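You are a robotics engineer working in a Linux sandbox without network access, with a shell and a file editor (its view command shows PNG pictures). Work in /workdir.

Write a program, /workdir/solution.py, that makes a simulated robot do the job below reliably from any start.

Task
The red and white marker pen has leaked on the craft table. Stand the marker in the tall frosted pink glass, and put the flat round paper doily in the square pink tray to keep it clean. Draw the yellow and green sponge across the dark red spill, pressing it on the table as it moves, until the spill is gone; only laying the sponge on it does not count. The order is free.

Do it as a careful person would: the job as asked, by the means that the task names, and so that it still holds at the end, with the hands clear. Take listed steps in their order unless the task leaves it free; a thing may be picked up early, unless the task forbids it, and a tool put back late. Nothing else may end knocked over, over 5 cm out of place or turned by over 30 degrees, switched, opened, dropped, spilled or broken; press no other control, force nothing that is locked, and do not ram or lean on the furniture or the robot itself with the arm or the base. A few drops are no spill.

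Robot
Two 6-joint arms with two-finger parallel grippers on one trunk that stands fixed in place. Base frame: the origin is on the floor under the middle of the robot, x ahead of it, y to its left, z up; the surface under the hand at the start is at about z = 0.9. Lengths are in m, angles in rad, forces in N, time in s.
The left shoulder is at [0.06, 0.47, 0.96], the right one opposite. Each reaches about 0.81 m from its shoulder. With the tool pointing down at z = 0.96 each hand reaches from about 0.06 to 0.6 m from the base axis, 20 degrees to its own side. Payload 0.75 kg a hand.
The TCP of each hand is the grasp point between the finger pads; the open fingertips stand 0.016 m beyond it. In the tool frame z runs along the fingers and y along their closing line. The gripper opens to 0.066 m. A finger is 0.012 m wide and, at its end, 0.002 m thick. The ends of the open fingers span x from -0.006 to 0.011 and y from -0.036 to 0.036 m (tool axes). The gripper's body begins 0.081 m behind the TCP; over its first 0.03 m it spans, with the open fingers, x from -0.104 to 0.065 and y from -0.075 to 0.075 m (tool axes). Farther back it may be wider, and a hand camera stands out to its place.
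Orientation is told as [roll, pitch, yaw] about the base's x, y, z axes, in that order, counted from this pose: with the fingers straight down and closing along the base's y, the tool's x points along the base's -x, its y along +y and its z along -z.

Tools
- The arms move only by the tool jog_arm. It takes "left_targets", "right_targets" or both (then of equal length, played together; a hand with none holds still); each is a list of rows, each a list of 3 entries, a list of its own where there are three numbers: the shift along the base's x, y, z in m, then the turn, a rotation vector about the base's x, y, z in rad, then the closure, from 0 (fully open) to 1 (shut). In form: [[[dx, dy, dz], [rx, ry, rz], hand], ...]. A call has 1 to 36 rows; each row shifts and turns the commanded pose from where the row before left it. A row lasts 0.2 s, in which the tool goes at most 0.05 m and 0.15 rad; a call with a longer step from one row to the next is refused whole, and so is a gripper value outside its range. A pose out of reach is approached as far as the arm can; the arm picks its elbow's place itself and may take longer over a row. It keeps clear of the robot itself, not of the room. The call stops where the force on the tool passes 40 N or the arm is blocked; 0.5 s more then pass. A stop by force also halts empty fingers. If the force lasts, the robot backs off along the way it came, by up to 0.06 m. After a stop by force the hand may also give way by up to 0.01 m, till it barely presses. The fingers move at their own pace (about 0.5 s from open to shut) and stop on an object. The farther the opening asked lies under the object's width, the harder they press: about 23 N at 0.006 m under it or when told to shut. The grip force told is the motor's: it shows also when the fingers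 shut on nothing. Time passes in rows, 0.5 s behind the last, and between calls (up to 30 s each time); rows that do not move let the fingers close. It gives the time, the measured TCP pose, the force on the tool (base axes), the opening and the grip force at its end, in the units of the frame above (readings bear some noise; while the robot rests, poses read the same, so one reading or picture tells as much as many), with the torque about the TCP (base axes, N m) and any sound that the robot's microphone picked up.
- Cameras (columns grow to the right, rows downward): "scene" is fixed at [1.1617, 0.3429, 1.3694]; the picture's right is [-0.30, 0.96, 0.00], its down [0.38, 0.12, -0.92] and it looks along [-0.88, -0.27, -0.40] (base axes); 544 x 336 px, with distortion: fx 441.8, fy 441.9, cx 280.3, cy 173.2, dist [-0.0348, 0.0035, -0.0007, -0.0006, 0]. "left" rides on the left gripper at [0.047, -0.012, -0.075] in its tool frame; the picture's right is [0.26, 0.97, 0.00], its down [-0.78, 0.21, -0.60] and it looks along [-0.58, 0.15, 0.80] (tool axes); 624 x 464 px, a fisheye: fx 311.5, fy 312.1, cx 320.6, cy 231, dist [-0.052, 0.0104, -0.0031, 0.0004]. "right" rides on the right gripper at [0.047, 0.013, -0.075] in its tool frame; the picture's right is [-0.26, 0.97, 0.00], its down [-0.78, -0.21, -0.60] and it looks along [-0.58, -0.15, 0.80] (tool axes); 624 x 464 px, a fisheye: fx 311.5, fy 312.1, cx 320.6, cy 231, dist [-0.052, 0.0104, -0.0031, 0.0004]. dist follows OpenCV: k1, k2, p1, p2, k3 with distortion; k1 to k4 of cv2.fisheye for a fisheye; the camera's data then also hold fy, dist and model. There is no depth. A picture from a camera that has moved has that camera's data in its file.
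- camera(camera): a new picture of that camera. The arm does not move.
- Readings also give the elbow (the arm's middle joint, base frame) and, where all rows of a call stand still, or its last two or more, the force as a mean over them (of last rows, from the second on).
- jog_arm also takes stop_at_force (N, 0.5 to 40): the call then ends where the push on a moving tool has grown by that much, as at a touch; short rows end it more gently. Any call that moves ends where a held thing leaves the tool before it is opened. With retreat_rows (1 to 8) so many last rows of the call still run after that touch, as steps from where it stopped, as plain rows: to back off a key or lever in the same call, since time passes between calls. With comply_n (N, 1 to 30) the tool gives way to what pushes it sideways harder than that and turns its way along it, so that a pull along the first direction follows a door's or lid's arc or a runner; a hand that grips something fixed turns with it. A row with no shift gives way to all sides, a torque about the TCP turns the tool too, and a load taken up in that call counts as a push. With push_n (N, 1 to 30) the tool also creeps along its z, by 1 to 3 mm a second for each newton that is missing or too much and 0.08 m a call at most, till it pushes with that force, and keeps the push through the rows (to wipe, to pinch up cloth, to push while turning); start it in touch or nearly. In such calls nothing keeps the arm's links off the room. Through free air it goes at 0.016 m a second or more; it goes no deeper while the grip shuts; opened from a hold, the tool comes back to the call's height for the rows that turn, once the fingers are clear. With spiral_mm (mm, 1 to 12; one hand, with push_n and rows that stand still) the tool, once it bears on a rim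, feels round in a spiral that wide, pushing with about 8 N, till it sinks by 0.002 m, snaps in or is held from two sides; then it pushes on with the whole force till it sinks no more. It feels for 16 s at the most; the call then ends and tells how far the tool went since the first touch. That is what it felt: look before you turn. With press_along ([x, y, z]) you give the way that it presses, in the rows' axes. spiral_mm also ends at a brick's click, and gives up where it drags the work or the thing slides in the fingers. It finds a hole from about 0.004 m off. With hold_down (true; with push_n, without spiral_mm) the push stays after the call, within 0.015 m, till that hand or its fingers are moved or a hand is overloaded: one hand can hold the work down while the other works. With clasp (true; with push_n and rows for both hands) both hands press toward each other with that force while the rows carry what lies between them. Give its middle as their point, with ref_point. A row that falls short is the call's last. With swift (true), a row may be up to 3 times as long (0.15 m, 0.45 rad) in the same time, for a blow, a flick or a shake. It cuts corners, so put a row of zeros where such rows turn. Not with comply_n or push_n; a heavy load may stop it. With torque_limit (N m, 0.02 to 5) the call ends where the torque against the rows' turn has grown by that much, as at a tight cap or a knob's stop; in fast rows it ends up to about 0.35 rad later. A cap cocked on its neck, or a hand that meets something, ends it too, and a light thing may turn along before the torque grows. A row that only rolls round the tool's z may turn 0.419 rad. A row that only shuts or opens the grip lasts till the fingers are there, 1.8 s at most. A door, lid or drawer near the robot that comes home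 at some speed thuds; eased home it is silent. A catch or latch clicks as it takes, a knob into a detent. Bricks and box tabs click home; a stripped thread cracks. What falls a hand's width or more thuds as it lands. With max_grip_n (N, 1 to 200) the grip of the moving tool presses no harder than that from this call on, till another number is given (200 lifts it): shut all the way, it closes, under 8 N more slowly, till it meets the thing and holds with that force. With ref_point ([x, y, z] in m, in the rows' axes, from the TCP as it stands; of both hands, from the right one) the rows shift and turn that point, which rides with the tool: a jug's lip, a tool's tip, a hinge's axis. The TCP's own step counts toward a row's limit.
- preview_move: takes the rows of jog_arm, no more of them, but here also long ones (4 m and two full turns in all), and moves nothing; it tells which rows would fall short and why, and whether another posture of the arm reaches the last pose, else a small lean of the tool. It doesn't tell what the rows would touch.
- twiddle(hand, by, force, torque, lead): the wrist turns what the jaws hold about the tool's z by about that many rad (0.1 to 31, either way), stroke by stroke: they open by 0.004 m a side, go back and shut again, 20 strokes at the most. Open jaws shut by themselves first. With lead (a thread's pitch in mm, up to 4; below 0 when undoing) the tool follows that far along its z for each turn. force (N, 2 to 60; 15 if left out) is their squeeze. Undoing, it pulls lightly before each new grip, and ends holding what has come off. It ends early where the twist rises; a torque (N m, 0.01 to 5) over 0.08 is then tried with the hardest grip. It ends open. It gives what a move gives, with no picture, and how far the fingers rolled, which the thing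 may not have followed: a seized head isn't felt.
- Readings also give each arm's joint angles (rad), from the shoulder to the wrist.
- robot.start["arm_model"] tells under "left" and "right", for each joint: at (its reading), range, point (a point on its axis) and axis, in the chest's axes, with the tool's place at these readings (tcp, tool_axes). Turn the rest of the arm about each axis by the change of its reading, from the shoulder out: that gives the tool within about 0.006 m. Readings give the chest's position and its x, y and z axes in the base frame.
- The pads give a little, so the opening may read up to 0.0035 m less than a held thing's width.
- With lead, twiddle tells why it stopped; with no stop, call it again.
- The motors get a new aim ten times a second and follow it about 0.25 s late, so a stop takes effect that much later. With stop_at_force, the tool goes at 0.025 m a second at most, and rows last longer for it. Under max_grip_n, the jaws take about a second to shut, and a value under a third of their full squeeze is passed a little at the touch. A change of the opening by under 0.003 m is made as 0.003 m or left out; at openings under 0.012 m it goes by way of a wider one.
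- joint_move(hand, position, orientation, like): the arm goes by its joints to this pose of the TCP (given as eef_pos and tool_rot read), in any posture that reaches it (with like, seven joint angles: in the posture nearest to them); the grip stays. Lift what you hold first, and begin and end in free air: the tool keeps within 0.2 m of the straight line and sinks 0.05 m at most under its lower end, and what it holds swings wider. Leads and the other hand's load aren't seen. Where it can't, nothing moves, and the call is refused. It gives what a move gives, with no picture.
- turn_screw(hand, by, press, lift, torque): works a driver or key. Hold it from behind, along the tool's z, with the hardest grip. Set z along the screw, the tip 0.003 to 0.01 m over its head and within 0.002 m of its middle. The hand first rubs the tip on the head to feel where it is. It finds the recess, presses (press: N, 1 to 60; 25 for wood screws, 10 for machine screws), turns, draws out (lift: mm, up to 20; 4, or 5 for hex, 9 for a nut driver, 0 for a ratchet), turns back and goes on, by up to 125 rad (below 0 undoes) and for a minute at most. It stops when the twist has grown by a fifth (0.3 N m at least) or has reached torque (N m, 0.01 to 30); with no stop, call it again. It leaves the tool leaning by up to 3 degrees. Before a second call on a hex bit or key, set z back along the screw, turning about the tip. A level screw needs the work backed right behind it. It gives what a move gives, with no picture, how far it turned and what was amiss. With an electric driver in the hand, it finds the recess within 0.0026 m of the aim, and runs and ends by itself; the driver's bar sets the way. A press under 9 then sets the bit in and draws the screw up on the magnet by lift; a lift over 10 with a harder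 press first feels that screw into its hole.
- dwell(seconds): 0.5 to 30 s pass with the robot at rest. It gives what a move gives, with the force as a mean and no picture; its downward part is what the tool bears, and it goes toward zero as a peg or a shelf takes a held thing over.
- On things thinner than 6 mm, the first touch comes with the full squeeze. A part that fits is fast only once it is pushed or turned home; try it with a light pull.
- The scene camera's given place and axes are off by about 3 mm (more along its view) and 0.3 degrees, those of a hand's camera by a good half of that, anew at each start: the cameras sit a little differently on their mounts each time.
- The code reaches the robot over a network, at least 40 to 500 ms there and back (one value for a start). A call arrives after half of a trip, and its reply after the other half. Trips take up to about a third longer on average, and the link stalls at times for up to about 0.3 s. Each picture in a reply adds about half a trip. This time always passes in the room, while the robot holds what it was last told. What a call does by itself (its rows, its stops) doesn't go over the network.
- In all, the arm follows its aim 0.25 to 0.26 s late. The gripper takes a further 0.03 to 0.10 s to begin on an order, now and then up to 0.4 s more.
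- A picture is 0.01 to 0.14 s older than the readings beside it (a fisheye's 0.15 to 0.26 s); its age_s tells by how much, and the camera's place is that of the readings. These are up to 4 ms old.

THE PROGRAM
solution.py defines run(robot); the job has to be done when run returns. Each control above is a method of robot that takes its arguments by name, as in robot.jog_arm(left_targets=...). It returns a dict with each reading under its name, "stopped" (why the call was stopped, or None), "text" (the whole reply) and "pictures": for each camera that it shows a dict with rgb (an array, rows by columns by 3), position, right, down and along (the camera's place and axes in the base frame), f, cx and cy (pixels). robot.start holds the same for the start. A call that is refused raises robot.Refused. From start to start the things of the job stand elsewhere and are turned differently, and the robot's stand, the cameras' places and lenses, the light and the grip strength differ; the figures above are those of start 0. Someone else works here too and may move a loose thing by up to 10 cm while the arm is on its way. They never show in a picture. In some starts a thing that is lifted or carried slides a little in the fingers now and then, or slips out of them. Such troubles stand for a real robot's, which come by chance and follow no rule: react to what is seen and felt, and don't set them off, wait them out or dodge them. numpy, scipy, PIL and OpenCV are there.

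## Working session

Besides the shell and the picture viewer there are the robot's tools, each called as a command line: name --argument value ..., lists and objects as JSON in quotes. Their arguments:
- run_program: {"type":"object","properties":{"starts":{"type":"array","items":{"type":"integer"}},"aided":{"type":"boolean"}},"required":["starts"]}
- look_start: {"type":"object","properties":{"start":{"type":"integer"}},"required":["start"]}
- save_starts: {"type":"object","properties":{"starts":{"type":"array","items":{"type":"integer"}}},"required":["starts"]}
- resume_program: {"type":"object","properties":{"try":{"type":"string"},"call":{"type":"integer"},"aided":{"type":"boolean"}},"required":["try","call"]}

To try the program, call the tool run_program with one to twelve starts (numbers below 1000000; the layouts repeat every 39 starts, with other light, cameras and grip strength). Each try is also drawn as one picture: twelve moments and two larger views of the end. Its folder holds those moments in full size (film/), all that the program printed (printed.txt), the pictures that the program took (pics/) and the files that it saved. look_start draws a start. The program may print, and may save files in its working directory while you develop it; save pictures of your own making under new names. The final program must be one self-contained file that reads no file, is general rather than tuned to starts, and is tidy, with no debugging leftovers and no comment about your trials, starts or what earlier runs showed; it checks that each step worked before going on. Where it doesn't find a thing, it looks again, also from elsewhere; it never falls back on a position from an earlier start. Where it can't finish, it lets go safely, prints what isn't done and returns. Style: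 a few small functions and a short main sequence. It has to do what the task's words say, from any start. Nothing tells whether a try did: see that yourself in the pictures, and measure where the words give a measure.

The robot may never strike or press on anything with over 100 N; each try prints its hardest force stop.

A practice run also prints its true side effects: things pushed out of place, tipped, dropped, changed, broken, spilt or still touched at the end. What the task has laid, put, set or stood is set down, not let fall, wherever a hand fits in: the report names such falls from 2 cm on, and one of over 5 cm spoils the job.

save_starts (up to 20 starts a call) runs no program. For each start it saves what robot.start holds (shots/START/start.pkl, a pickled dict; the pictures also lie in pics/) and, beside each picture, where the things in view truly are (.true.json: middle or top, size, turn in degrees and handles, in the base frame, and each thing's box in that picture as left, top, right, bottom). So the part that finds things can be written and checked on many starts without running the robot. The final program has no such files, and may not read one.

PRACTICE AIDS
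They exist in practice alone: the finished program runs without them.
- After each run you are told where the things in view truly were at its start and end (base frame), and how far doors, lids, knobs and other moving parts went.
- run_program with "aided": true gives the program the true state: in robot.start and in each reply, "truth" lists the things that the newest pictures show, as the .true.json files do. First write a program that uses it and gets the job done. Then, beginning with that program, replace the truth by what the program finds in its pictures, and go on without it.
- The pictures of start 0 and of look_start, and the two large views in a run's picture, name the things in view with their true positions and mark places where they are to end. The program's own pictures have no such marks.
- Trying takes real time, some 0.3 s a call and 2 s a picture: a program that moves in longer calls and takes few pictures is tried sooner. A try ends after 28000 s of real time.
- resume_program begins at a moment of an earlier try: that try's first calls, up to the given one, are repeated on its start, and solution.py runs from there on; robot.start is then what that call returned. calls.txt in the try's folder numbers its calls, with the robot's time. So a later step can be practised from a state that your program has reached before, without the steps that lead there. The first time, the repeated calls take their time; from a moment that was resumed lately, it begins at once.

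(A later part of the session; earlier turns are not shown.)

View /workdir/pics/v.png

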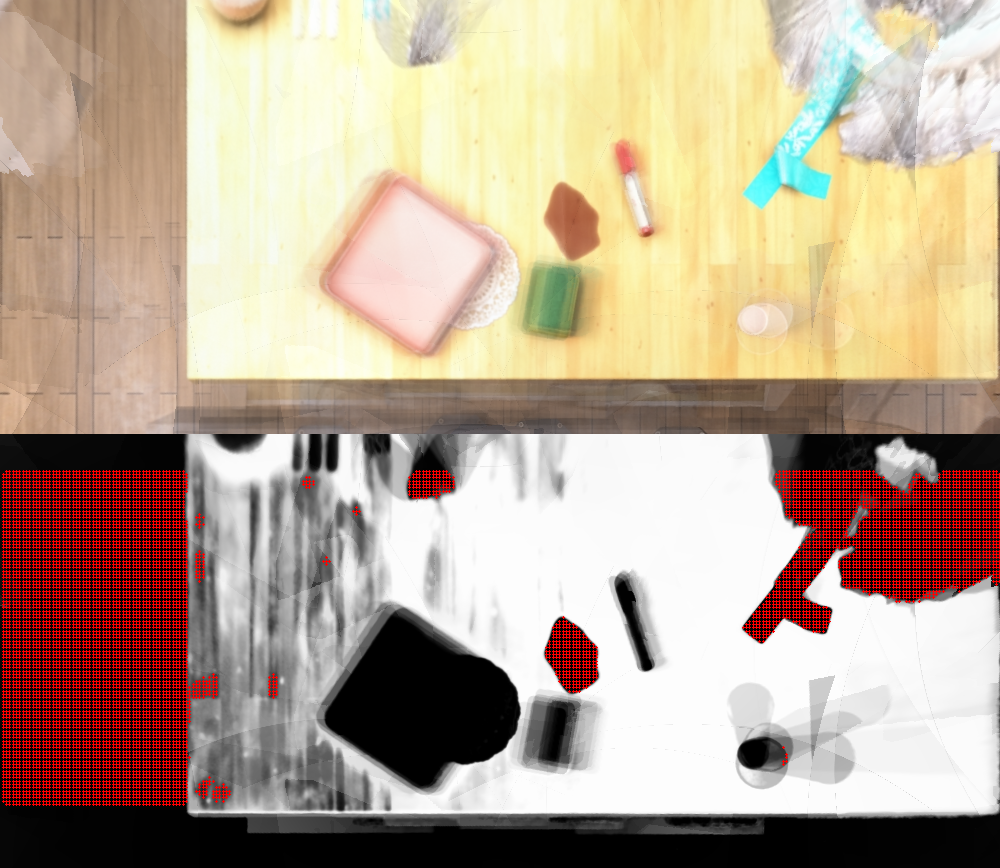

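```bash
cd /workdir; ls; wc -l src/*; cat src/b_find*
```

```text
ba.py
ba2.py
ba3.py
ba4.py
baT_0.pkl
baT_1.pkl
baT_12.pkl
baT_22.pkl
ba_0.pkl
ba_1.pkl
ba_12.pkl
ba_22.pkl
col.pkl
ctx.sh
dev.py
ed.py
edge.py
emb.py
ends.py
ev.py
fb.py
final.sh
final_v1.py
final_v2.py
fitbox.py
kin.py
laid.pkl
laid.py
laid2.py
laid3.py
lay.py
lg.sh
light.py
margins.py
mk.sh
mock.py
off.py
ov.py
p0.pkl
p1.pkl
pen.py
pen2.py
pics
pk.py
pt.py
pv.py
rg.sh
runs
shots
sim
solution.py
sq.sh
src
src_v1
src_v2
src_v3
src_v4
src_v5
src_v6
src_v7
src_v8
src_v9
start0
t.py
tilt.py
x1.py
xlib.py
   304 src/a_core.py
   160 src/b_find.py
   196 src/c_plan.py
   358 src/d_steps.py
   289 src/e_doily.py
    34 src/x_e1.py
    24 src/x_e10.py
    18 src/x_e11.py
    23 src/x_e12.py
    15 src/x_e13.py
    10 src/x_e14.py
    10 src/x_e15.py
    17 src/x_e16.py
    10 src/x_e17.py
    40 src/x_e18.py
     7 src/x_e19.py
    31 src/x_e2.py
    48 src/x_e3.py
    33 src/x_e4.py
     9 src/x_e5.py
     9 src/x_e6.py
    18 src/x_e7.py
    30 src/x_e8.py
    15 src/x_e9.py
    19 src/x_lib.py
    32 src/x_main.py
     9 src/x_survey.py
    12 src/y_emb.py
    55 src/z_log.py
  1835 total


# ---------------------------------------------------------------- finding things

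def ramp(value, low, high):
    return np.clip((value - low) / (high - low), 0, 1)


def colours(rgb):
    """How much each pixel belongs to each kind of surface, from 0 to 1."""
    smooth = cv2.GaussianBlur(rgb.astype(np.float32), (0, 0), 0.8) + 5
    red, yellow = np.log(smooth[..., 0] / smooth[..., 1]), np.log(smooth[..., 1] / smooth[..., 2])
    tint, lit = yellow - red, ramp(smooth[..., 0], 80, 120)
    wood = ramp(tint, 0.05, 0.17) * ramp(red, -0.15, -0.05) * lit
    neutral = ramp(red, 0.32, 0.2) * ramp(red, -0.15, -0.05) * lit
    inky = ramp(yellow - 0.5 * red, -0.14, -0.06)
    detail = np.abs(np.log(smooth[..., 1] / cv2.GaussianBlur(smooth[..., 1], (0, 0), 1.8)))
    return {"wood": wood,
            "green": ramp(red, -0.05, -0.25) * ramp(yellow, 0.08, 0.2),
            "red": ramp(red, 0.3, 0.55) * (1 - inky),
            "rosy": ramp(red, 0.18, 0.33) * ramp(tint, 0.05, -0.03),
            "ink": ramp(red, 0.3, 0.42) * inky * ramp(smooth[..., 1], 170, 140),
            "pink": ramp(red, 0.08, 0.2) * ramp(tint, 0.05, -0.03) * lit,
            "white": ramp(np.log(np.abs(red) + 0.012), -0.8, -4.4) * lit,
            "lace": ramp(cv2.GaussianBlur(detail, (0, 0), 2), 0.004, 0.01),
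            "pale": neutral * ramp(tint, 0.17, 0.05),
            "frosted": neutral * ramp(tint / np.median(np.r_[tint[wood > 0.9], 0.25]), 0.8, 0.25)}


def evidence(views, kind, points):
    """Whether the pictures show that kind of surface at these points: 1 yes, -1 no, 0 not seen."""
    total, weights = 0.0, 0.02
    for view in views:
        if view.colours is None:
            view.colours = colours(view.rgb)
        sight = view.pose()[0] - points
        steep = np.clip(sight[..., 2] / np.linalg.norm(sight, axis=2), 0, 1)
        weight = view.sample(view.free, points) * steep ** 3
        total, weights = total + weight * (2 * view.sample(view.colours[kind], points) - 1), weights + weight
    return total / weights


def line(start, end, count=8):
    return np.linspace(start, end, count)


def ring(radius, count=24):
    return radius * np.array([toward(a)[:2] for a in np.linspace(0, 2 * np.pi, count, endpoint=False)])


def box(half_length, half_width):
    """Points on the straight sides of a rectangle."""
    half = np.concatenate([line((-0.7 * half_length, half_width), (0.7 * half_length, half_width), 6),
                           line((half_length, -0.7 * half_width), (half_length, 0.7 * half_width), 6)])
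    return np.concatenate([half, -half])


# What each thing looks like: (kind of surface, height over the table, weight, points in its own axes).
LOOKS = {
    "marker": [("red", 0.009, 1.5, line((0.03, 0), (0.064, 0))), ("pale", 0.009, 1, line((-0.05, 0), (0.018, 0))),
               ("red", 0.009, 0.3, line((-0.064, 0), (-0.061, 0), 2)),
               ("wood", 0.009, -1, box(0.065, 0.006)), ("wood", 0.009, 1.5, box(0.071, 0.012))],
    "sponge": [("green", 0.029, 1, box(0.042, 0.027)), ("green", 0.029, 0.5, box(0.025, 0.012)),
               ("green", 0.029, -1, box(0.048, 0.033))],
    "tray": [("pink", 0.021, 1, box(0.096, 0.096)), ("wood", 0.021, -0.5, box(0.096, 0.096)),
             ("pink", 0.021, -1, box(0.104, 0.104)), ("wood", 0.004, -0.5, box(0.05, 0.05))],
    "doily": [("pale", 0, 1, ring(0.077, 36)), ("pale", 0, 0.5, ring(0.045)), ("wood", 0, 1.5, ring(0.087, 36))],
    "glass": [("frosted", z, sign * weight, ring(radius - sign * 0.002)) for sign in (1, -1)
              for z, radius, weight in ((0.003, 0.02, 1), (0.06, 0.023, 1), (0.115, 0.026, 3))],
    "laid doily": [("lace", 0.004, 1, ring(0.058)), ("lace", 0.004, 1, ring(0.07)), ("lace", 0.004, -2, ring(0.02)),
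                   ("white", 0.004, 3, ring(0.075, 36)), ("white", 0.004, -3, ring(0.087, 36))],
    "standing marker": [("rosy", 0.138, 1, ring(0.004))],
}
SIZES = {"marker": (0.068, 0.009, 0.018, 0.005), "sponge": (0.045, 0.03, 0.032, 0.005),
         "tray": (0.1, 0.1, 0.022, 0.015), "doily": (0.085, 0.085, 0.001, 0.085),
         "glass": (0.026, 0.026, 0.115, 0.026), "standing marker": (0.015, 0.015, 0.142, 0.015)}
DOILY_RADIUS = SIZES["doily"][0]
SYMMETRY = {"marker": 2 * np.pi, "sponge": np.pi, "tray": np.pi / 2}
WORKSPACE = np.array([0.2, -0.62]), np.array([0.66, 0.56])


class Thing:
    """A thing's pose on the table; fit is the share of its looks that was found there."""

    def __init__(self, name, place, yaw=0.0, fit=1.0):
        self.name, self.place, self.yaw, self.fit = name, at_height(place, TABLE), yaw, fit

    def local(self, points):
        return (np.asarray(points) - self.place) @ turn(0, 0, self.yaw)

    def gap(self, points):
        """The distance of points from this thing, taken as an upright box with round corners."""
        half_length, half_width, height, corner = SIZES[self.name]
        local = self.local(points)
        beyond = np.abs(local[..., :2]) - (half_length - corner, half_width - corner)
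        aside = np.linalg.norm(np.maximum(beyond, 0), axis=-1) + np.minimum(beyond.max(axis=-1), 0) - corner
        above = local[..., 2] - height
        return np.where(above > 0, np.hypot(np.maximum(aside, 0), above), aside)

    def footprint(self):
        points = grid(self.place - 0.14, self.place + 0.14, 0.005).reshape(-1, 3)
        return points[self.gap(points) < 0]

    def is_near(self, other, distance, yaw):
        return np.linalg.norm(self.place - other.place) < distance and abs(self.yaw - other.yaw) < yaw


def match(name, views, low, high, covers=(), yaw=0.0, any_yaw=True):
    """The pose in this area, turned as little as may be from this yaw, at which a thing's looks best fit."""
    pitch, corner, layers = 0.002, np.array(low[:2]) - 0.14, {}
    for kind, z in {part[:2] for part in LOOKS[name]}:
        points = grid(corner, np.array(high[:2]) + 0.14, pitch, TABLE + z)
        layers[kind, z] = evidence(views, kind, points)
        for cover in covers:
            layers[kind, z][cover.gap(points) < 0.004] = 0
    parts = [(cv2.GaussianBlur(layers[kind, z], (0, 0), 1), weight, points) for kind, z, weight, points in LOOKS[name]]

    def scores(spots, yaw):
        total = 0
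        for layer, weight, points in parts:
            where = (spots[:, None] + points @ turn(0, 0, yaw)[:2, :2].T - corner) / pitch
            total += weight * ndimage.map_coordinates(layer, where.T, order=1).mean(axis=0)
        return total / sum(abs(weight) for _, weight, _ in parts)

    sweep = SYMMETRY.get(name, 0) * any_yaw
    spots = grid(low, np.array(high) + 0.001, 0.005)[..., :2].reshape(-1, 2)
    yaws = yaw + np.arange(-sweep / 2, sweep / 2 + 0.01, 0.13)
    for step, yaw_step in ((0.0015, 0.03), (0.0004, 0.008), (0, 0)):
        fits = np.array([scores(spots, yaw) for yaw in yaws])
        which, where = np.unravel_index(fits.argmax(), fits.shape)
        spot, yaw = spots[where], yaws[which]
        spots = spot + step * np.mgrid[-4:5, -4:5].reshape(2, -1).T
        yaws = yaw + yaw_step * np.arange(-4, 5) * (name in SYMMETRY)
    return Thing(name, spot, yaw, fits.max())


def ink_spots(views, low, high, covers):
    """The points of the table top in this area that are stained."""
    points = grid(low, high, 0.002)
    stained = evidence(views, "ink", points) > 0
    for cover in covers:
        stained &= cover.gap(points) > 0.015
    labels, count = ndimage.label(ndimage.binary_opening(stained))
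    return sorted((points[labels == label] for label in range(1, count + 1)), key=len, reverse=True)


def clutter(views, low, high, known):
    """The points in this area that are not bare table, leaving out the known things."""
    points = grid(low, high, 0.005)
    taken = ndimage.binary_opening(evidence(views, "wood", points) < -0.3)
    for thing in known:
        taken &= thing.gap(points) > 0.02
    return points[taken]


def near_edge(views, y):
    """The x at which the table begins."""
    points = grid((0.17, y - 0.25), (0.38, y + 0.25), 0.001)
    wood = ndimage.gaussian_filter1d(evidence(views, "wood", points).mean(axis=1), 2, order=1, mode="nearest")
    return points[wood.argmax(), 0, 0]
```

```bash
cd /workdir; cat t.py; cat off.py; cat mk.sh final.sh; cat src/a_core*
```

```text
from off import *
S=lib('a_core','b_find')
run='062_start420'; arms,views=replay(S,run); st=np.load(f'runs/{run}/state.npz'); print(st['edge'], views[-1].things)
pts=S.grid((0.2,-0.75),(0.85,0.75),0.0015)
num=0;den=1e-6
for v in views[:16]:
    s=v.pose()[0]-pts; w=v.sample(v.free,pts)*np.clip(s[...,2]/np.linalg.norm(s,axis=2),0,1)**3; num=num+w[...,None]*v.sample(v.rgb,pts); den=den+w
im=(num/den[...,None]).astype(np.uint8); im2=np.dstack([(S.evidence(views[:16],'wood',pts)+1)*127]*3).astype(np.uint8)
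for p in st['clutter']: cv2.circle(im2,(int((p[1]+0.75)/0.0015),int((p[0]-0.2)/0.0015)),1,(255,0,0),-1)
sheet([show(im),show(im2)],1,'pics/v.png',['',''])
"""offline replay helpers"""
import sys,glob,pickle,os,types,numpy as np,cv2
from dev import sheet
np.set_printoptions(precision=4,suppress=True,linewidth=200)
def lib(*parts):
    m=types.ModuleType('sol'); src=''.join(open(f'/workdir/src/{p}.py').read() for p in parts); exec(compile(src,'sol','exec'),m.__dict__); return m
class R: start=None
def replay(S,run,final=True):
    d=sorted(glob.glob(f'/workdir/runs/{run}'))[-1]; L=pickle.load(open(d+'/log.pkl','rb'))
    fs=sorted((f for f in glob.glob(d+"/pics/*.png") if not os.path.basename(f).startswith("000")),key=lambda f:int(os.path.basename(f).split("_")[0]))
    arms=[S.Arm(R,s) for s in S.SIDES]; views=[]
    for e,f in zip(L,fs):
        if e['cam']=='scene': continue
        assert e['cam'] in os.path.basename(f)
        a=arms[e['cam']=='right']; a.reading=e['reading']; pic=dict(e['pic']); pic['rgb']=cv2.imread(f)[...,::-1]
        a.load=e.get('load',[]); a.errors=e['errors'][e['cam']=='right']; v=S.View(a,pic); v.n=e['n']; v.things=e.get('things'); v.truth=e['truth']; v.name=os.path.basename(f)[:-4]; v.file=f; views.append(v)
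    for a,e in zip(arms,L[-1]['errors']): a.errors=e
    return arms,views
def surveys(): return sorted((os.path.basename(d) for d in glob.glob('/workdir/runs/01[2345]_*') if os.path.exists(d+'/log.pkl')),key=lambda n:int(n.split('start')[1]))
def show(im): return np.ascontiguousarray(im[::-1,::-1])
#!/bin/bash
cd /workdir; cat src/a_core.py src/b_find.py src/c_plan.py src/d_steps.py src/e_doily.py ${1:+src/y_emb.py src/x_lib.py} src/${1:-x_main}.py src/z_log.py > solution.py; python3 -c "import solution"
#!/bin/bash
cd /workdir; cat src/a_core.py src/b_find.py src/c_plan.py src/d_steps.py src/e_doily.py src/x_main.py | grep -v '^ *dev(' > solution.py
python3 - <<'P'
import ast,collections,re
s=open('/workdir/solution.py').read(); t=ast.parse(s)
print(len(s.splitlines()),'lines')
for i,l in enumerate(s.splitlines(),1):
    if len(l)>120: print('long',i,len(l),l.strip()[:70])
    if re.search(r'dev|truth|open\(["\']|pickle|TODO',l): print('dev?',i,l)
uses=collections.Counter([n.id for n in ast.walk(t) if isinstance(n,ast.Name) and isinstance(n.ctx,ast.Load)]+[n.attr for n in ast.walk(t) if isinstance(n,ast.Attribute) and isinstance(n.ctx,ast.Load)])
for n in ast.walk(t):
    if isinstance(n,(ast.FunctionDef,ast.ClassDef)) and not uses[n.name] and n.name not in('run','__init__'): print('unused def',n.name)
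    if isinstance(n,ast.Attribute) and isinstance(n.ctx,ast.Store) and not uses[n.attr]: print('unused attr',n.attr)
    if isinstance(n,(ast.Import,ast.ImportFrom)):
        for a in n.names:
            if not uses[a.asname or a.name]: print('unused import',a.name)
    if isinstance(n,ast.FunctionDef):
        loads={m.id for m in ast.walk(n) if isinstance(m,ast.Name) and isinstance(m.ctx,ast.Load)}
        for v in {m.id for m in ast.walk(n) if isinstance(m,ast.Name) and isinstance(m.ctx,ast.Store)}|{a.arg for a in n.args.args}:
            if v not in loads and v not in('_','self'): print('unused local',n.name,v)
        if n.end_lineno-n.lineno>24: print('big',n.name,n.end_lineno-n.lineno+1)
for n in t.body:
    if isinstance(n,ast.Assign):
        for m in ast.walk(n):
            if isinstance(m,ast.Name) and isinstance(m.ctx,ast.Store) and not uses[m.id]: print('unused const',m.id)
import solution
P
"""Stand the marker in the glass, wipe up the spill, and lay the doily in the tray."""
import itertools
from collections import namedtuple

import cv2
import numpy as np
from scipy import ndimage
from scipy.optimize import least_squares
from scipy.spatial.transform import Rotation

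TABLE, PLATFORM = 0.9, 0.833  # heights of the table and of the board that bears the arms
UP = np.array([0.0, 0.0, 1.0])
SIDES = {"left": 1, "right": -1}
UPPER_ARM, FOREARM, HAND, ELBOW_BEND = 0.3058, 0.3, 0.2, 0.196
JOINT_RANGES = (-2.9, 2.9), (-1.2, 1.15), (0.75, 2.8), (-2.8, 2.8), (0.25, 2.1), (-2.95, 2.95)
LOWEST, HIGHEST = np.array(JOINT_RANGES).T
FULL_OPENING, FINGERTIP = 0.066, 0.016


class Failed(Exception):
    """A step did not work; the text says why."""


# ---------------------------------------------------------------- geometry

def turn(x, y, z):
    return Rotation.from_rotvec([x, y, z]).as_matrix()


def toward(heading):
    return np.array([np.cos(heading), np.sin(heading), 0.0])


def bearing(vector):
    return np.arctan2(vector[1], vector[0])


def angle(start, end):
    """The turn about the vertical from one direction to another."""
    return (bearing(end) - bearing(start) + np.pi) % (2 * np.pi) - np.pi


def at_height(point, z):
    return np.array([point[0], point[1], z])


def attitude(heading, lean=0.0, roll=0.0):
    """Tool axes: fingers down, leaning their tips to the heading, rolled about themselves."""
    return turn(0, 0, heading) @ turn(0, np.pi - lean, 0) @ turn(0, 0, roll)


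def shoulder(side):
    return np.array([0.06, 0.47 * SIDES[side], 0.96])


def forward(side, q):
    """Position and axes of the tool at these joint angles."""
    upper = Rotation.from_euler("ZY", [q[0], q[1] + ELBOW_BEND]).as_matrix()
    fore = Rotation.from_euler("ZY", [q[0], q[1] + q[2]]).as_matrix()
    axes = fore @ Rotation.from_euler("ZYZ", q[3:]).as_matrix()
    return shoulder(side) + UPPER_ARM * upper[:, 2] + FOREARM * fore[:, 2] + HAND * axes[:, 2], axes


def inverse(side, position, axes, least_bend=0.0):
    """Joint angles that bring the tool to this pose, or as near as it gets with the elbow bent that much."""
    wrist = position - HAND * axes[:, 2] - shoulder(side)
    cosine = (wrist @ wrist - UPPER_ARM ** 2 - FOREARM ** 2) / (2 * UPPER_ARM * FOREARM)
    elbow = max(np.arccos(np.clip(cosine, -1, 1)), least_bend)
    lift = (np.arctan2(np.hypot(*wrist[:2]), wrist[2])
            - np.arctan2(FOREARM * np.sin(elbow), UPPER_ARM + FOREARM * np.cos(elbow)))
    fore = Rotation.from_euler("ZY", [bearing(wrist), lift + elbow]).as_matrix()
    hand = Rotation.from_matrix(fore.T @ axes).as_euler("ZYZ")
    return np.r_[bearing(wrist), lift - ELBOW_BEND, elbow + ELBOW_BEND, hand]


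def ease(side, position, axes):
    """How far this pose keeps from the arm's limits, in rad; below zero it is out of reach."""
    q = inverse(side, position, axes)
    return min(*(q - LOWEST), *(HIGHEST - q))


# ---------------------------------------------------------------- arms and cameras

class Arm:
    """One arm, moved in true coordinates once its errors are known."""

    def __init__(self, robot, side):
        self.robot, self.side, self.reading = robot, side, robot.start
        self.errors = np.zeros(12)  # six joint zeros, then the camera's shift and turn on its mount
        self.opening, self.parked = FULL_OPENING, False
        self.held, self.source = None, None  # the name of the thing in the hand, and the pose it was taken at
        self.load = []  # balls (x, y, z, radius) in the tool's axes that fill that thing

    def joints(self):
        axes = Rotation.from_euler("xyz", self.reading[self.side + "_tool_rot"]).as_matrix() @ attitude(0)
        return inverse(self.side, np.array(self.reading[self.side + "_eef_pos"]), axes)

    def pose(self):
        return forward(self.side, self.joints() + self.errors[:6])

    def width(self):
        return self.reading[self.side + "_grip_width"]

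    def pressure(self):
        """How hard the hand bears down, the joints' friction included."""
        return self.reading[self.side + "_contact_force"][2]

    def holding(self):
        """Shut fingers hold something if a gap is left; parted ones, if they press."""
        return self.reading[self.side + "_finger_force"] > 4 if self.opening else self.width() > 0.0006

    def play(self, rows):
        """Run rows of shifts and turns; false if they were cut short because a thing gave way but is still held."""
        self.parked = False
        for first in range(0, len(rows), 36):
            targets = [[shift.tolist(), spin.tolist(), 1 - self.opening / FULL_OPENING]
                       for shift, spin in rows[first:first + 36]]
            self.reading = self.robot.jog_arm(**{self.side + "_targets": targets})
            if stop := self.reading["stopped"]:
                if "left the tool" in stop and self.holding():
                    return False
                raise Failed(f"the {self.side} arm {stop}")
        return True

    def move(self, position, axes=None, step=0.04):
        """Go straight to a pose, turning the hand the way that its joints allow."""
        axes = self.pose()[1] if axes is None else axes
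        first, last = self.joints(), inverse(self.side, np.array(position), axes, 0.55) - self.errors[:6]
        last = np.clip(last, LOWEST - 0.05, HIGHEST + 0.05)
        shift = forward(self.side, last)[0] - forward(self.side, first)[0]
        step = min(step, 0.035 * (min(first[2], last[2]) - ELBOW_BEND))  # a stretched arm feels its friction more
        for count in itertools.count(int(np.linalg.norm(shift) / step) + 1):
            way = Rotation.from_matrix([forward(self.side, q)[1] for q in np.linspace(first, last, count + 1)])
            spins = way[1:] * way[:-1].inv()
            if spins.magnitude().max() < 0.13:
                break
        if not self.play([(shift / count, spin) for spin in spins.as_rotvec()]):
            self.move(position, axes, step)

    def settle(self, position, axes=None, within=0.003, step=0.02):
        """Move, then correct what the soft joints have left over, unless the hand has come to bear on something."""
        axes = self.pose()[1] if axes is None else axes
        for _ in range(5):
            self.move(position, axes, step)
            if np.linalg.norm(self.pose()[0] - position) < within or self.pressure() > 17:
                break

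    def shift(self, by, step=0.02):
        self.move(self.pose()[0] + by, step=step)

    def rest(self, rows=2):
        self.play([(np.zeros(3), np.zeros(3))] * rows)

    def open(self, opening=FULL_OPENING):
        self.opening = opening
        self.rest(4)

    def take(self, name, points, radius, opening=0.0):
        """Close the fingers on a thing, which balls of this radius round these points fill."""
        self.open(opening)
        if not self.holding():
            raise Failed(f"the fingers missed the {name}")
        self.held, self.source = name, self.pose()
        self.load = [(*point, radius) for point in (np.array(points) - self.source[0]) @ self.source[1]]

    def park(self):
        if not self.parked:
            self.move(at_height(self.pose()[0], max(self.pose()[0][2], 1.12)))
            self.move((0.28, 0.45 * SIDES[self.side], 1.2), attitude(0))
            self.parked = True

    def look(self):
        self.rest()
        return View(self, self.robot.camera(camera=self.side)["pictures"][self.side])


class View:
    """A picture of a hand's camera, placed by the arm's present calibration."""

    def __init__(self, arm, picture):
        self.arm, self.rgb, self.joints = arm, np.ascontiguousarray(picture["rgb"]), arm.joints()
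        self.focal, self.middle = np.array([picture["f"], picture["fy"]]), np.array([picture["cx"], picture["cy"]])
        self.distortion = np.array(picture["dist"], float)
        position, axes = forward(arm.side, self.joints)
        told = np.array([picture["right"], picture["down"], picture["along"]]).T
        self.mount = axes.T @ (picture["position"] - position), Rotation.from_matrix(axes.T @ told).as_matrix()
        self.free, self.colours = self.unhidden(), None

    def pose(self, errors=None):
        errors = self.arm.errors if errors is None else errors
        position, axes = forward(self.arm.side, self.joints + errors[:6])
        return position + axes @ (self.mount[0] + errors[6:9]), axes @ turn(*errors[9:]) @ self.mount[1]

    def pixels(self, points, errors=None):
        place, axes = self.pose(errors)
        local = (np.asarray(points) - place) @ axes
        radius = np.hypot(local[..., 0], local[..., 1]) + 1e-9
        slant = np.minimum(np.arctan2(radius, local[..., 2]), 1.5)
        bent = slant * np.polyval([*self.distortion[::-1], 1], slant ** 2)
        return local[..., :2] * (bent / radius)[..., None] * self.focal + self.middle

    def unhidden(self):
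        """The part of the picture that lies within the lens and is covered neither by a finger nor by the load."""
        position, axes = forward(self.arm.side, self.joints + self.arm.errors[:6])
        free = np.zeros(self.rgb.shape[:2], np.uint8)
        cv2.circle(free, tuple(self.middle.astype(int).tolist()), int(self.focal[0]), 1, -1)
        for sign in (-1, 1):
            corners = np.array([(x, sign * (self.arm.width() / 2 + y), z)
                                for z, xs, ys in ((0.019, (-0.008, 0.013), (-0.002, 0.005)),
                                                  (-0.04, (-0.012, 0.022), (-0.003, 0.034)),
                                                  (-0.08, (-0.012, 0.022), (-0.003, 0.06)))
                                for x in xs for y in ys])
            for a, b, c in itertools.combinations(corners, 3):
                rim = np.concatenate([np.linspace(p, q, 6) for p, q in ((a, b), (b, c), (c, a))])
                cv2.fillPoly(free, [self.pixels(position + rim @ axes.T).astype(np.int32)], 0)
        free |= cv2.erode((self.rgb[..., 0] > 160).astype(np.uint8), np.ones((7, 7)))  # the fingers are dark
        for *middle, radius in self.arm.load:
            size = self.focal[0] * radius / np.linalg.norm(middle - self.mount[0])
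            cv2.circle(free, tuple(self.pixels(position + axes @ middle).astype(int).tolist()), int(size), 0, -1)
        return free

    def sample(self, image, points):
        """The image's values where these points (rows by columns by 3) show in it."""
        where = self.pixels(points).astype(np.float32)
        return cv2.remap(image, where[..., 0], where[..., 1], cv2.INTER_LINEAR)


def grid(low, high, pitch, z=TABLE):
    x, y = np.meshgrid(np.arange(low[0], high[0], pitch), np.arange(low[1], high[1], pitch), indexing="ij")
    return np.dstack([x, y, np.full_like(x, z)])


# ---------------------------------------------------------------- calibration

def landmarks(view):
    """Marks on the table top: their places, descriptors and rays in the camera's axes."""
    points = grid((0.2, -0.75), (0.85, 0.75), 0.0013)
    place, axes = view.pose()
    grey = cv2.cvtColor(view.sample(view.rgb, points), cv2.COLOR_RGB2GRAY)
    near = np.sum((points - place) ** 2, axis=2) < place[2] - TABLE
    usable = cv2.erode((view.sample(view.free, points) & (grey > 70) & near).astype(np.uint8), np.ones((15, 15)))
    sift = cv2.SIFT_create(contrastThreshold=0.008, edgeThreshold=12)
    upright = {mark.pt: cv2.KeyPoint(*mark.pt, mark.size, 0, mark.response, mark.octave)
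               for mark in sift.detect(grey, usable) if mark.size < 25}
    marks, descriptors = sift.compute(grey, list(upright.values()))
    spots = points[0, 0] + 0.0013 * np.array([(mark.pt[1], mark.pt[0], 0) for mark in marks]).reshape(-1, 3)
    return spots[:, :2], descriptors, (spots - place) @ axes


def shared_rays(one, other):
    """Pairs of rays to marks that both pictures show."""
    if min(len(one[0]), len(other[0])) < 10:
        return np.zeros((0, 2, 3))
    allowed = np.linalg.norm(one[0][:, None] - other[0], axis=2) < 0.1
    matches = cv2.BFMatcher().knnMatch(one[1], other[1], 2, allowed.astype(np.uint8))
    pairs = np.array([(m[0].queryIdx, m[0].trainIdx) for m in matches
                      if len(m) == 2 and m[0].distance < min(0.8 * m[1].distance, 330)])
    if len(pairs) >= 10:
        fits = cv2.findHomography(one[0][pairs[:, 0]], other[0][pairs[:, 1]], cv2.RANSAC, 0.002)[1]
        pairs = pairs[fits[:, 0] > 0] if fits is not None else []
    if len(pairs) < 10:
        return np.zeros((0, 2, 3))
    pairs = pairs[::len(pairs) // 40 + 1]
    return np.stack([one[2][pairs[:, 0]], other[2][pairs[:, 1]]], axis=1)


def calibrate(arms, views):
    """Fit the arms' errors so that all pictures agree on the table; returns the misfit in pixels."""
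    marks = [landmarks(view) for view in views]
    shared = {(i, j): shared_rays(marks[i], marks[j]) for i, j in itertools.combinations(range(len(views)), 2)}
    rays = np.concatenate(list(shared.values()))
    owners = np.repeat(list(shared), [len(pairs) for pairs in shared.values()], axis=0)
    spread = np.tile([0.014, 0.006, 0.006, 0.04, 0.04, 0.04, *[0.0012] * 3, *[0.003] * 3], len(arms))
    if len(rays) < 100:
        return np.inf

    def misfit(errors):
        poses = [view.pose(errors.reshape(-1, 12)[arms.index(view.arm)]) for view in views]
        places, axes = (np.array(part)[owners] for part in zip(*poses))
        sight = np.einsum("nkij,nkj->nki", axes, rays)
        sight *= ((TABLE - places[..., 2]) / sight[..., 2])[..., None]
        blur = np.linalg.norm(sight, axis=2) ** 1.5 / np.sqrt(places[..., 2] - TABLE) / views[0].focal[0]
        return (np.diff(places + sight, axis=1)[:, 0, :2] / np.hypot(*blur.T)[:, None]).ravel()

    errors, weights = np.zeros(len(spread)), 1.0
    for tolerance in (20, 5, 2, 1, 1):
        weights = 0.3 / np.hypot(1, misfit(errors) / tolerance)
        errors = least_squares(lambda e: np.r_[weights * misfit(e), e / spread], errors, x_scale=spread).x
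    for arm, own in zip(arms, errors.reshape(-1, 12)):
        arm.errors = own
    return np.median(np.abs(misfit(errors)))


def survey(arm, lower=0.0):
    """Pictures of this arm's half of the table, from postures that show up its errors."""
    sign, views = SIDES[arm.side], []
    for x, y, z, heading, lean in ((0.25, 0.40, 1.20, 0.0, 0.0), (0.43, 0.42, 1.17, 0.0, 0.2),
                                   (0.40, 0.33, 1.15, -1.7, -0.3), (0.40, 0.17, 1.13, -0.3, 0.25),
                                   (0.27, 0.10, 1.14, 0.0, 0.0), (0.37, 0.04, 1.10, -1.2, 0.35),
                                   (0.36, 0.17, 1.17, 1.2, -0.5), (0.33, 0.28, 1.19, 1.5, -1.1)):
        arm.move((x, sign * y, z - lower), attitude(sign * heading, lean))
        views.append(arm.look())
    arm.park()
    return views
```

```bash
cd /workdir; cat src/c_plan.py src/x_main.py
```

```text
# ---------------------------------------------------------------- getting about

SURE = {"marker": 0.5, "sponge": 0.5, "tray": 0.45, "doily": 0.3, "glass": 0.19}
COVERS = {"doily": ("tray", "sponge"), "glass": ("tray",)}

# A pose for the hand, the offset that it comes from, and how well it suits.
Option = namedtuple("Option", "position axes offset liking")


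def bulk(arm, position, axes, load=()):
    """Balls (middles, radii) that fill the hand, its load and the forearm at this pose; the fingers come first."""
    hand = [(0.002, sign * (arm.width() / 2 + y), z, radius) for y, z, radius in
            ((0.002, 0.01, 0.008), (0.012, -0.025, 0.016), (0.02, -0.06, 0.024)) for sign in (-1, 1)]
    hand += [(0, -0.055, -0.096, 0.022), (0, 0.055, -0.096, 0.022), (0.042, 0, -0.096, 0.028), (-0.08, 0, -0.1, 0.028),
             (-0.03, 0, -0.105, 0.032), (0, 0, -0.15, 0.045), (0, 0, -HAND, 0.045), *load]
    hand, q = np.array(hand), inverse(arm.side, position, axes)
    elbow = shoulder(arm.side) + UPPER_ARM * turn(0, 0, q[0]) @ turn(0, q[1] + ELBOW_BEND, 0) @ UP
    forearm = np.linspace(position - HAND * axes[:, 2], elbow, 5)
    return np.concatenate([position + hand[:, :3] @ axes.T, forearm]), np.r_[hand[:, 3], [0.04] * 5]


def carried(position, axes, thing, goal):
    """Where a hand that grips the thing at this pose is when the thing has come to the goal."""
    spin = turn(0, 0, goal.yaw - thing.yaw)
    return goal.place + spin @ (position - thing.place), spin @ axes


class Table:
    """The two arms, and what they have seen on the table."""

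    def __init__(self, robot):
        self.left, self.right = self.arms = [Arm(robot, side) for side in SIDES]
        self.things, self.homes = {}, {}  # where the things are, and where they were when first touched
        self.edge = self.clutter = None
        self.may_cling = True  # until the doily and the sponge have been seen apart
        self.doily_lifted = False  # from then on it may lie on the tray rather than under it
        self.spill = self.ink = None  # the points that were stained at first, and those still to be wiped

    def survey(self, lower=0.0):
        for arm in self.arms:
            arm.park()
        return [view for arm in self.arms if not arm.held for view in survey(arm, lower)]

    def study(self):
        """Calibrate the arms and find everything."""
        views = self.survey()
        if calibrate(self.arms, views) > 1:
            views += self.survey(0.02)
            if calibrate(self.arms, views) > 1:
                raise Failed("the arms could not be calibrated")
        for name in ("marker", "sponge", "tray", "glass", "doily"):
            self.things[name] = match(name, views, *WORKSPACE, self.covers(name))
        self.edge = near_edge(views, self.things["doily"].place[1])
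        self.clutter = clutter(views, (self.edge + 0.015, -0.75), (0.8, 0.75), self.others())
        spots = ink_spots(views, (self.edge + 0.02, -0.5), (0.65, 0.5), self.others("glass", "doily"))
        if not spots:
            raise Failed("the spill was not found")
        self.spill = self.ink = spots[0]

    def nearer_arm(self, point):
        return self.left if point[1] > 0 else self.right

    def other_arm(self, arm):
        return self.left if arm is self.right else self.right

    def covers(self, name):
        return [self.things[other] for other in COVERS.get(name, ())]

    def others(self, *names):
        return [thing for name, thing in self.things.items() if name not in names]

    def room(self, arm, poses, ignored=None, load=()):
        """The least gap that the arm leaves to the table and the things on it at these poses."""
        middles, radii = (np.array(part) for part in zip(*(bulk(arm, *pose, load) for pose in poses)))
        gaps = [np.min(thing.gap(middles) - radii) for thing in self.others("doily", arm.held, ignored)]
        ground = np.where(middles[..., 0] + radii > self.edge, TABLE, PLATFORM)
        return min(*gaps, np.min((middles[..., 2] - radii - ground)[:, 6:]))

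    def travel(self, arm, position, axes, lowest=1.08):
        """With the other arm out of the way, go up, across as low as there is room for, and down to a pose."""
        self.other_arm(arm).park()
        start, first = arm.pose()
        turns = np.linspace(inverse(arm.side, start, first), inverse(arm.side, position, axes), 15)
        for z in np.arange(lowest, 1.25, 0.02):
            ends = [spot if spot[2] > z else forward(arm.side, inverse(arm.side, at_height(spot, z), held, 0.75))[0]
                    for spot, held in ((start, first), (position, axes))]
            way = [(spot, forward(arm.side, q)[1]) for spot, q in zip(np.linspace(*ends, 15), turns)]
            if self.room(arm, way, load=arm.load) > 0.025:
                break
        if z > start[2] + 0.005:
            arm.move(ends[0] + 0.015 * UP, first)
        arm.move(ends[1], axes)
        if z >= position[2]:
            arm.move(position, axes)

    def looks(self, arm, point):
        """Pictures that show this point past the fingers, each from another side."""
        radial = bearing(point - shoulder(arm.side))
        for aside, least in ((0.0, -0.2), (0.8, 0.1), (-0.8, 0.1)):
            for lean, distance in itertools.product(np.arange(least, 0.8, 0.1), (0.3, 0.27, 0.33)):
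                axes = attitude(radial + aside, lean)
                position = point - axes @ (0.047 - 0.2 * distance, 0, distance - 0.075)
                if ease(arm.side, position, axes) > 0.1 and position[2] > 1.08:
                    self.travel(arm, position, axes)
                    yield arm.look()
                    break

    def refit(self, name, views, reach):
        """The best fit for the thing in these pictures, within that reach of its last place."""
        last = self.things[name]
        thing = match(name, views, last.place - reach, last.place + reach, self.covers(name), last.yaw, reach > 0)
        dev("fit", thing, len(views), reach)
        return thing

    def find(self, arm, name, least=1):
        """Look for the thing where it was, from several sides if need be, and then on the whole table."""
        for again in (False, True):
            if again:
                self.things[name] = match(name, self.survey(), *WORKSPACE, self.covers(name), self.things[name].yaw)
            views = []
            for view in self.looks(arm, self.things[name].place + UP * SIZES[name][2] / 2):
                views.append(view)
                if len(views) >= least and (thing := self.refit(name, views, 0.13)).fit > SURE[name]:
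                    self.things[name] = thing
                    return thing
        raise Failed(f"the {name} was not found")

    def rate(self, arm, options, ignored=None):
        """The worth of the option that suits, is easy to reach and leaves room on the way in; and that option."""
        def worth(position, axes, offset, liking):
            slack = min(ease(arm.side, position, axes), ease(arm.side, position + offset, axes))
            way = [(position + step, axes) for step in (0 * offset, offset / 2, offset, offset + 0.05 * UP)]
            room = self.room(arm, way, ignored) if slack > 0 else 0
            return liking + min(slack, 0.25) + 20 * min(room, 0.025) if room > 0.004 else -np.inf

        return max([(-np.inf, None)] + [(worth(*option), option) for option in options], key=lambda entry: entry[0])

    def best(self, arm, options, ignored=None):
        option = self.rate(arm, options, ignored)[1]
        if not option:
            raise Failed(f"the {arm.side} hand has no way to get there")
        dev("best", option.position, option.axes[:, 2].round(2))
        return option

    def free_place(self, name, suits):
        """The nearest place for this thing that suits and lies on bare table."""
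        thing = self.things[name]
        for distance, heading in itertools.product(np.arange(0.02, 0.3, 0.015), np.arange(16) * np.pi / 8):
            goal = Thing(name, thing.place + distance * toward(heading), thing.yaw)
            if (goal.place[0] > min(self.edge + SIZES[name][0], thing.place[0] - 0.001)
                    and goal.gap(self.clutter).min() > 0.005
                    and all(other.gap(goal.footprint()).min() > 0.02 for other in self.others(name, "doily"))
                    and suits(goal)):
                return goal
        raise Failed(f"there is no free place for the {name}")

    def approach(self, arm, name, options):
        """Stop short of the best of the thing's options, following it if it has been moved; returns that pose."""
        false_alarm = np.inf  # the fit of a close look that seemed poor though the thing had not been moved
        for _ in range(4):
            thing = self.things[name]
            position, axes, offset, _ = self.best(arm, options(thing), name)
            self.travel(arm, position + offset, axes)
            views = [arm.look()]
            here, around = self.refit(name, views, 0), self.refit(name, views, 0.05)
            if here.fit > min(max(around.fit - 0.03, SURE[name] / 2), 0.8 * false_alarm):
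                if name in ("glass", "sponge") and here.fit > SURE[name]:
                    self.things[name] = here
                return carried(position, axes, thing, self.things[name])
            false_alarm = here.fit if self.find(arm, name).is_near(thing, 0.008, 0.1) else np.inf
        raise Failed(f"the {name} was not where it had been seen")

    def let_go(self, arm, opening=FULL_OPENING):
        """Open the fingers, and note where the thing they held has got to."""
        if arm.held:
            (start, first), (position, axes), thing = arm.source, arm.pose(), self.things[arm.held]
            spin = axes @ first.T
            turned = angle(toward(thing.yaw), spin @ toward(thing.yaw))
            self.things[arm.held] = Thing(arm.held, position + spin @ (thing.place - start), thing.yaw + turned)
        arm.held, arm.load = None, []
        arm.open(opening)

    def clear_hands(self):
        """Put back whatever a hand still holds, and take the arms away."""
        for arm in self.arms:
            if arm.held and arm.holding():
                self.travel(arm, arm.source[0] + 0.03 * UP, arm.source[1], lowest=0.96)
                arm.settle(*arm.source, within=0.005, step=0.01)
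            if not arm.parked:
                self.let_go(arm, min(arm.width() + 0.025, FULL_OPENING))
                if arm.pose()[0][2] < 1.06:
                    arm.shift(-0.06 * arm.pose()[1][:, 2])
                arm.open()
                arm.park()


# ---------------------------------------------------------------- the job

def attempt(table, step, what, tries=4):
    """Do a step, clearing the hands and trying again when it fails; tells whether it is done."""
    for _ in range(tries):
        try:
            step(table)
            return True
        except (Failed, table.left.robot.Refused) as trouble:
            print(f"Could not {what}: {trouble}")
        for _ in range(3):
            try:
                table.clear_hands()
                break
            except (Failed, table.left.robot.Refused) as trouble:
                print(f"Could not clear the hands: {trouble}")
    print(f"NOT DONE: {what}")
    return False


def run(robot):
    table = Table(robot)
    if attempt(table, Table.study, "find the things on the table", tries=2):
        attempt(table, stand_marker, "stand the marker in the glass")
        attempt(table, free_doily, "take the sponge off the doily")
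        steps = [(put_doily, "put the doily in the tray"), (wipe_spill, "wipe up the spill")]
        for step, what in reversed(steps) if paired(table) else steps:
            attempt(table, step, what)
        attempt(table, tidy_up, "put the tray and the sponge back")
        attempt(table, Table.clear_hands, "take the hands away")
```

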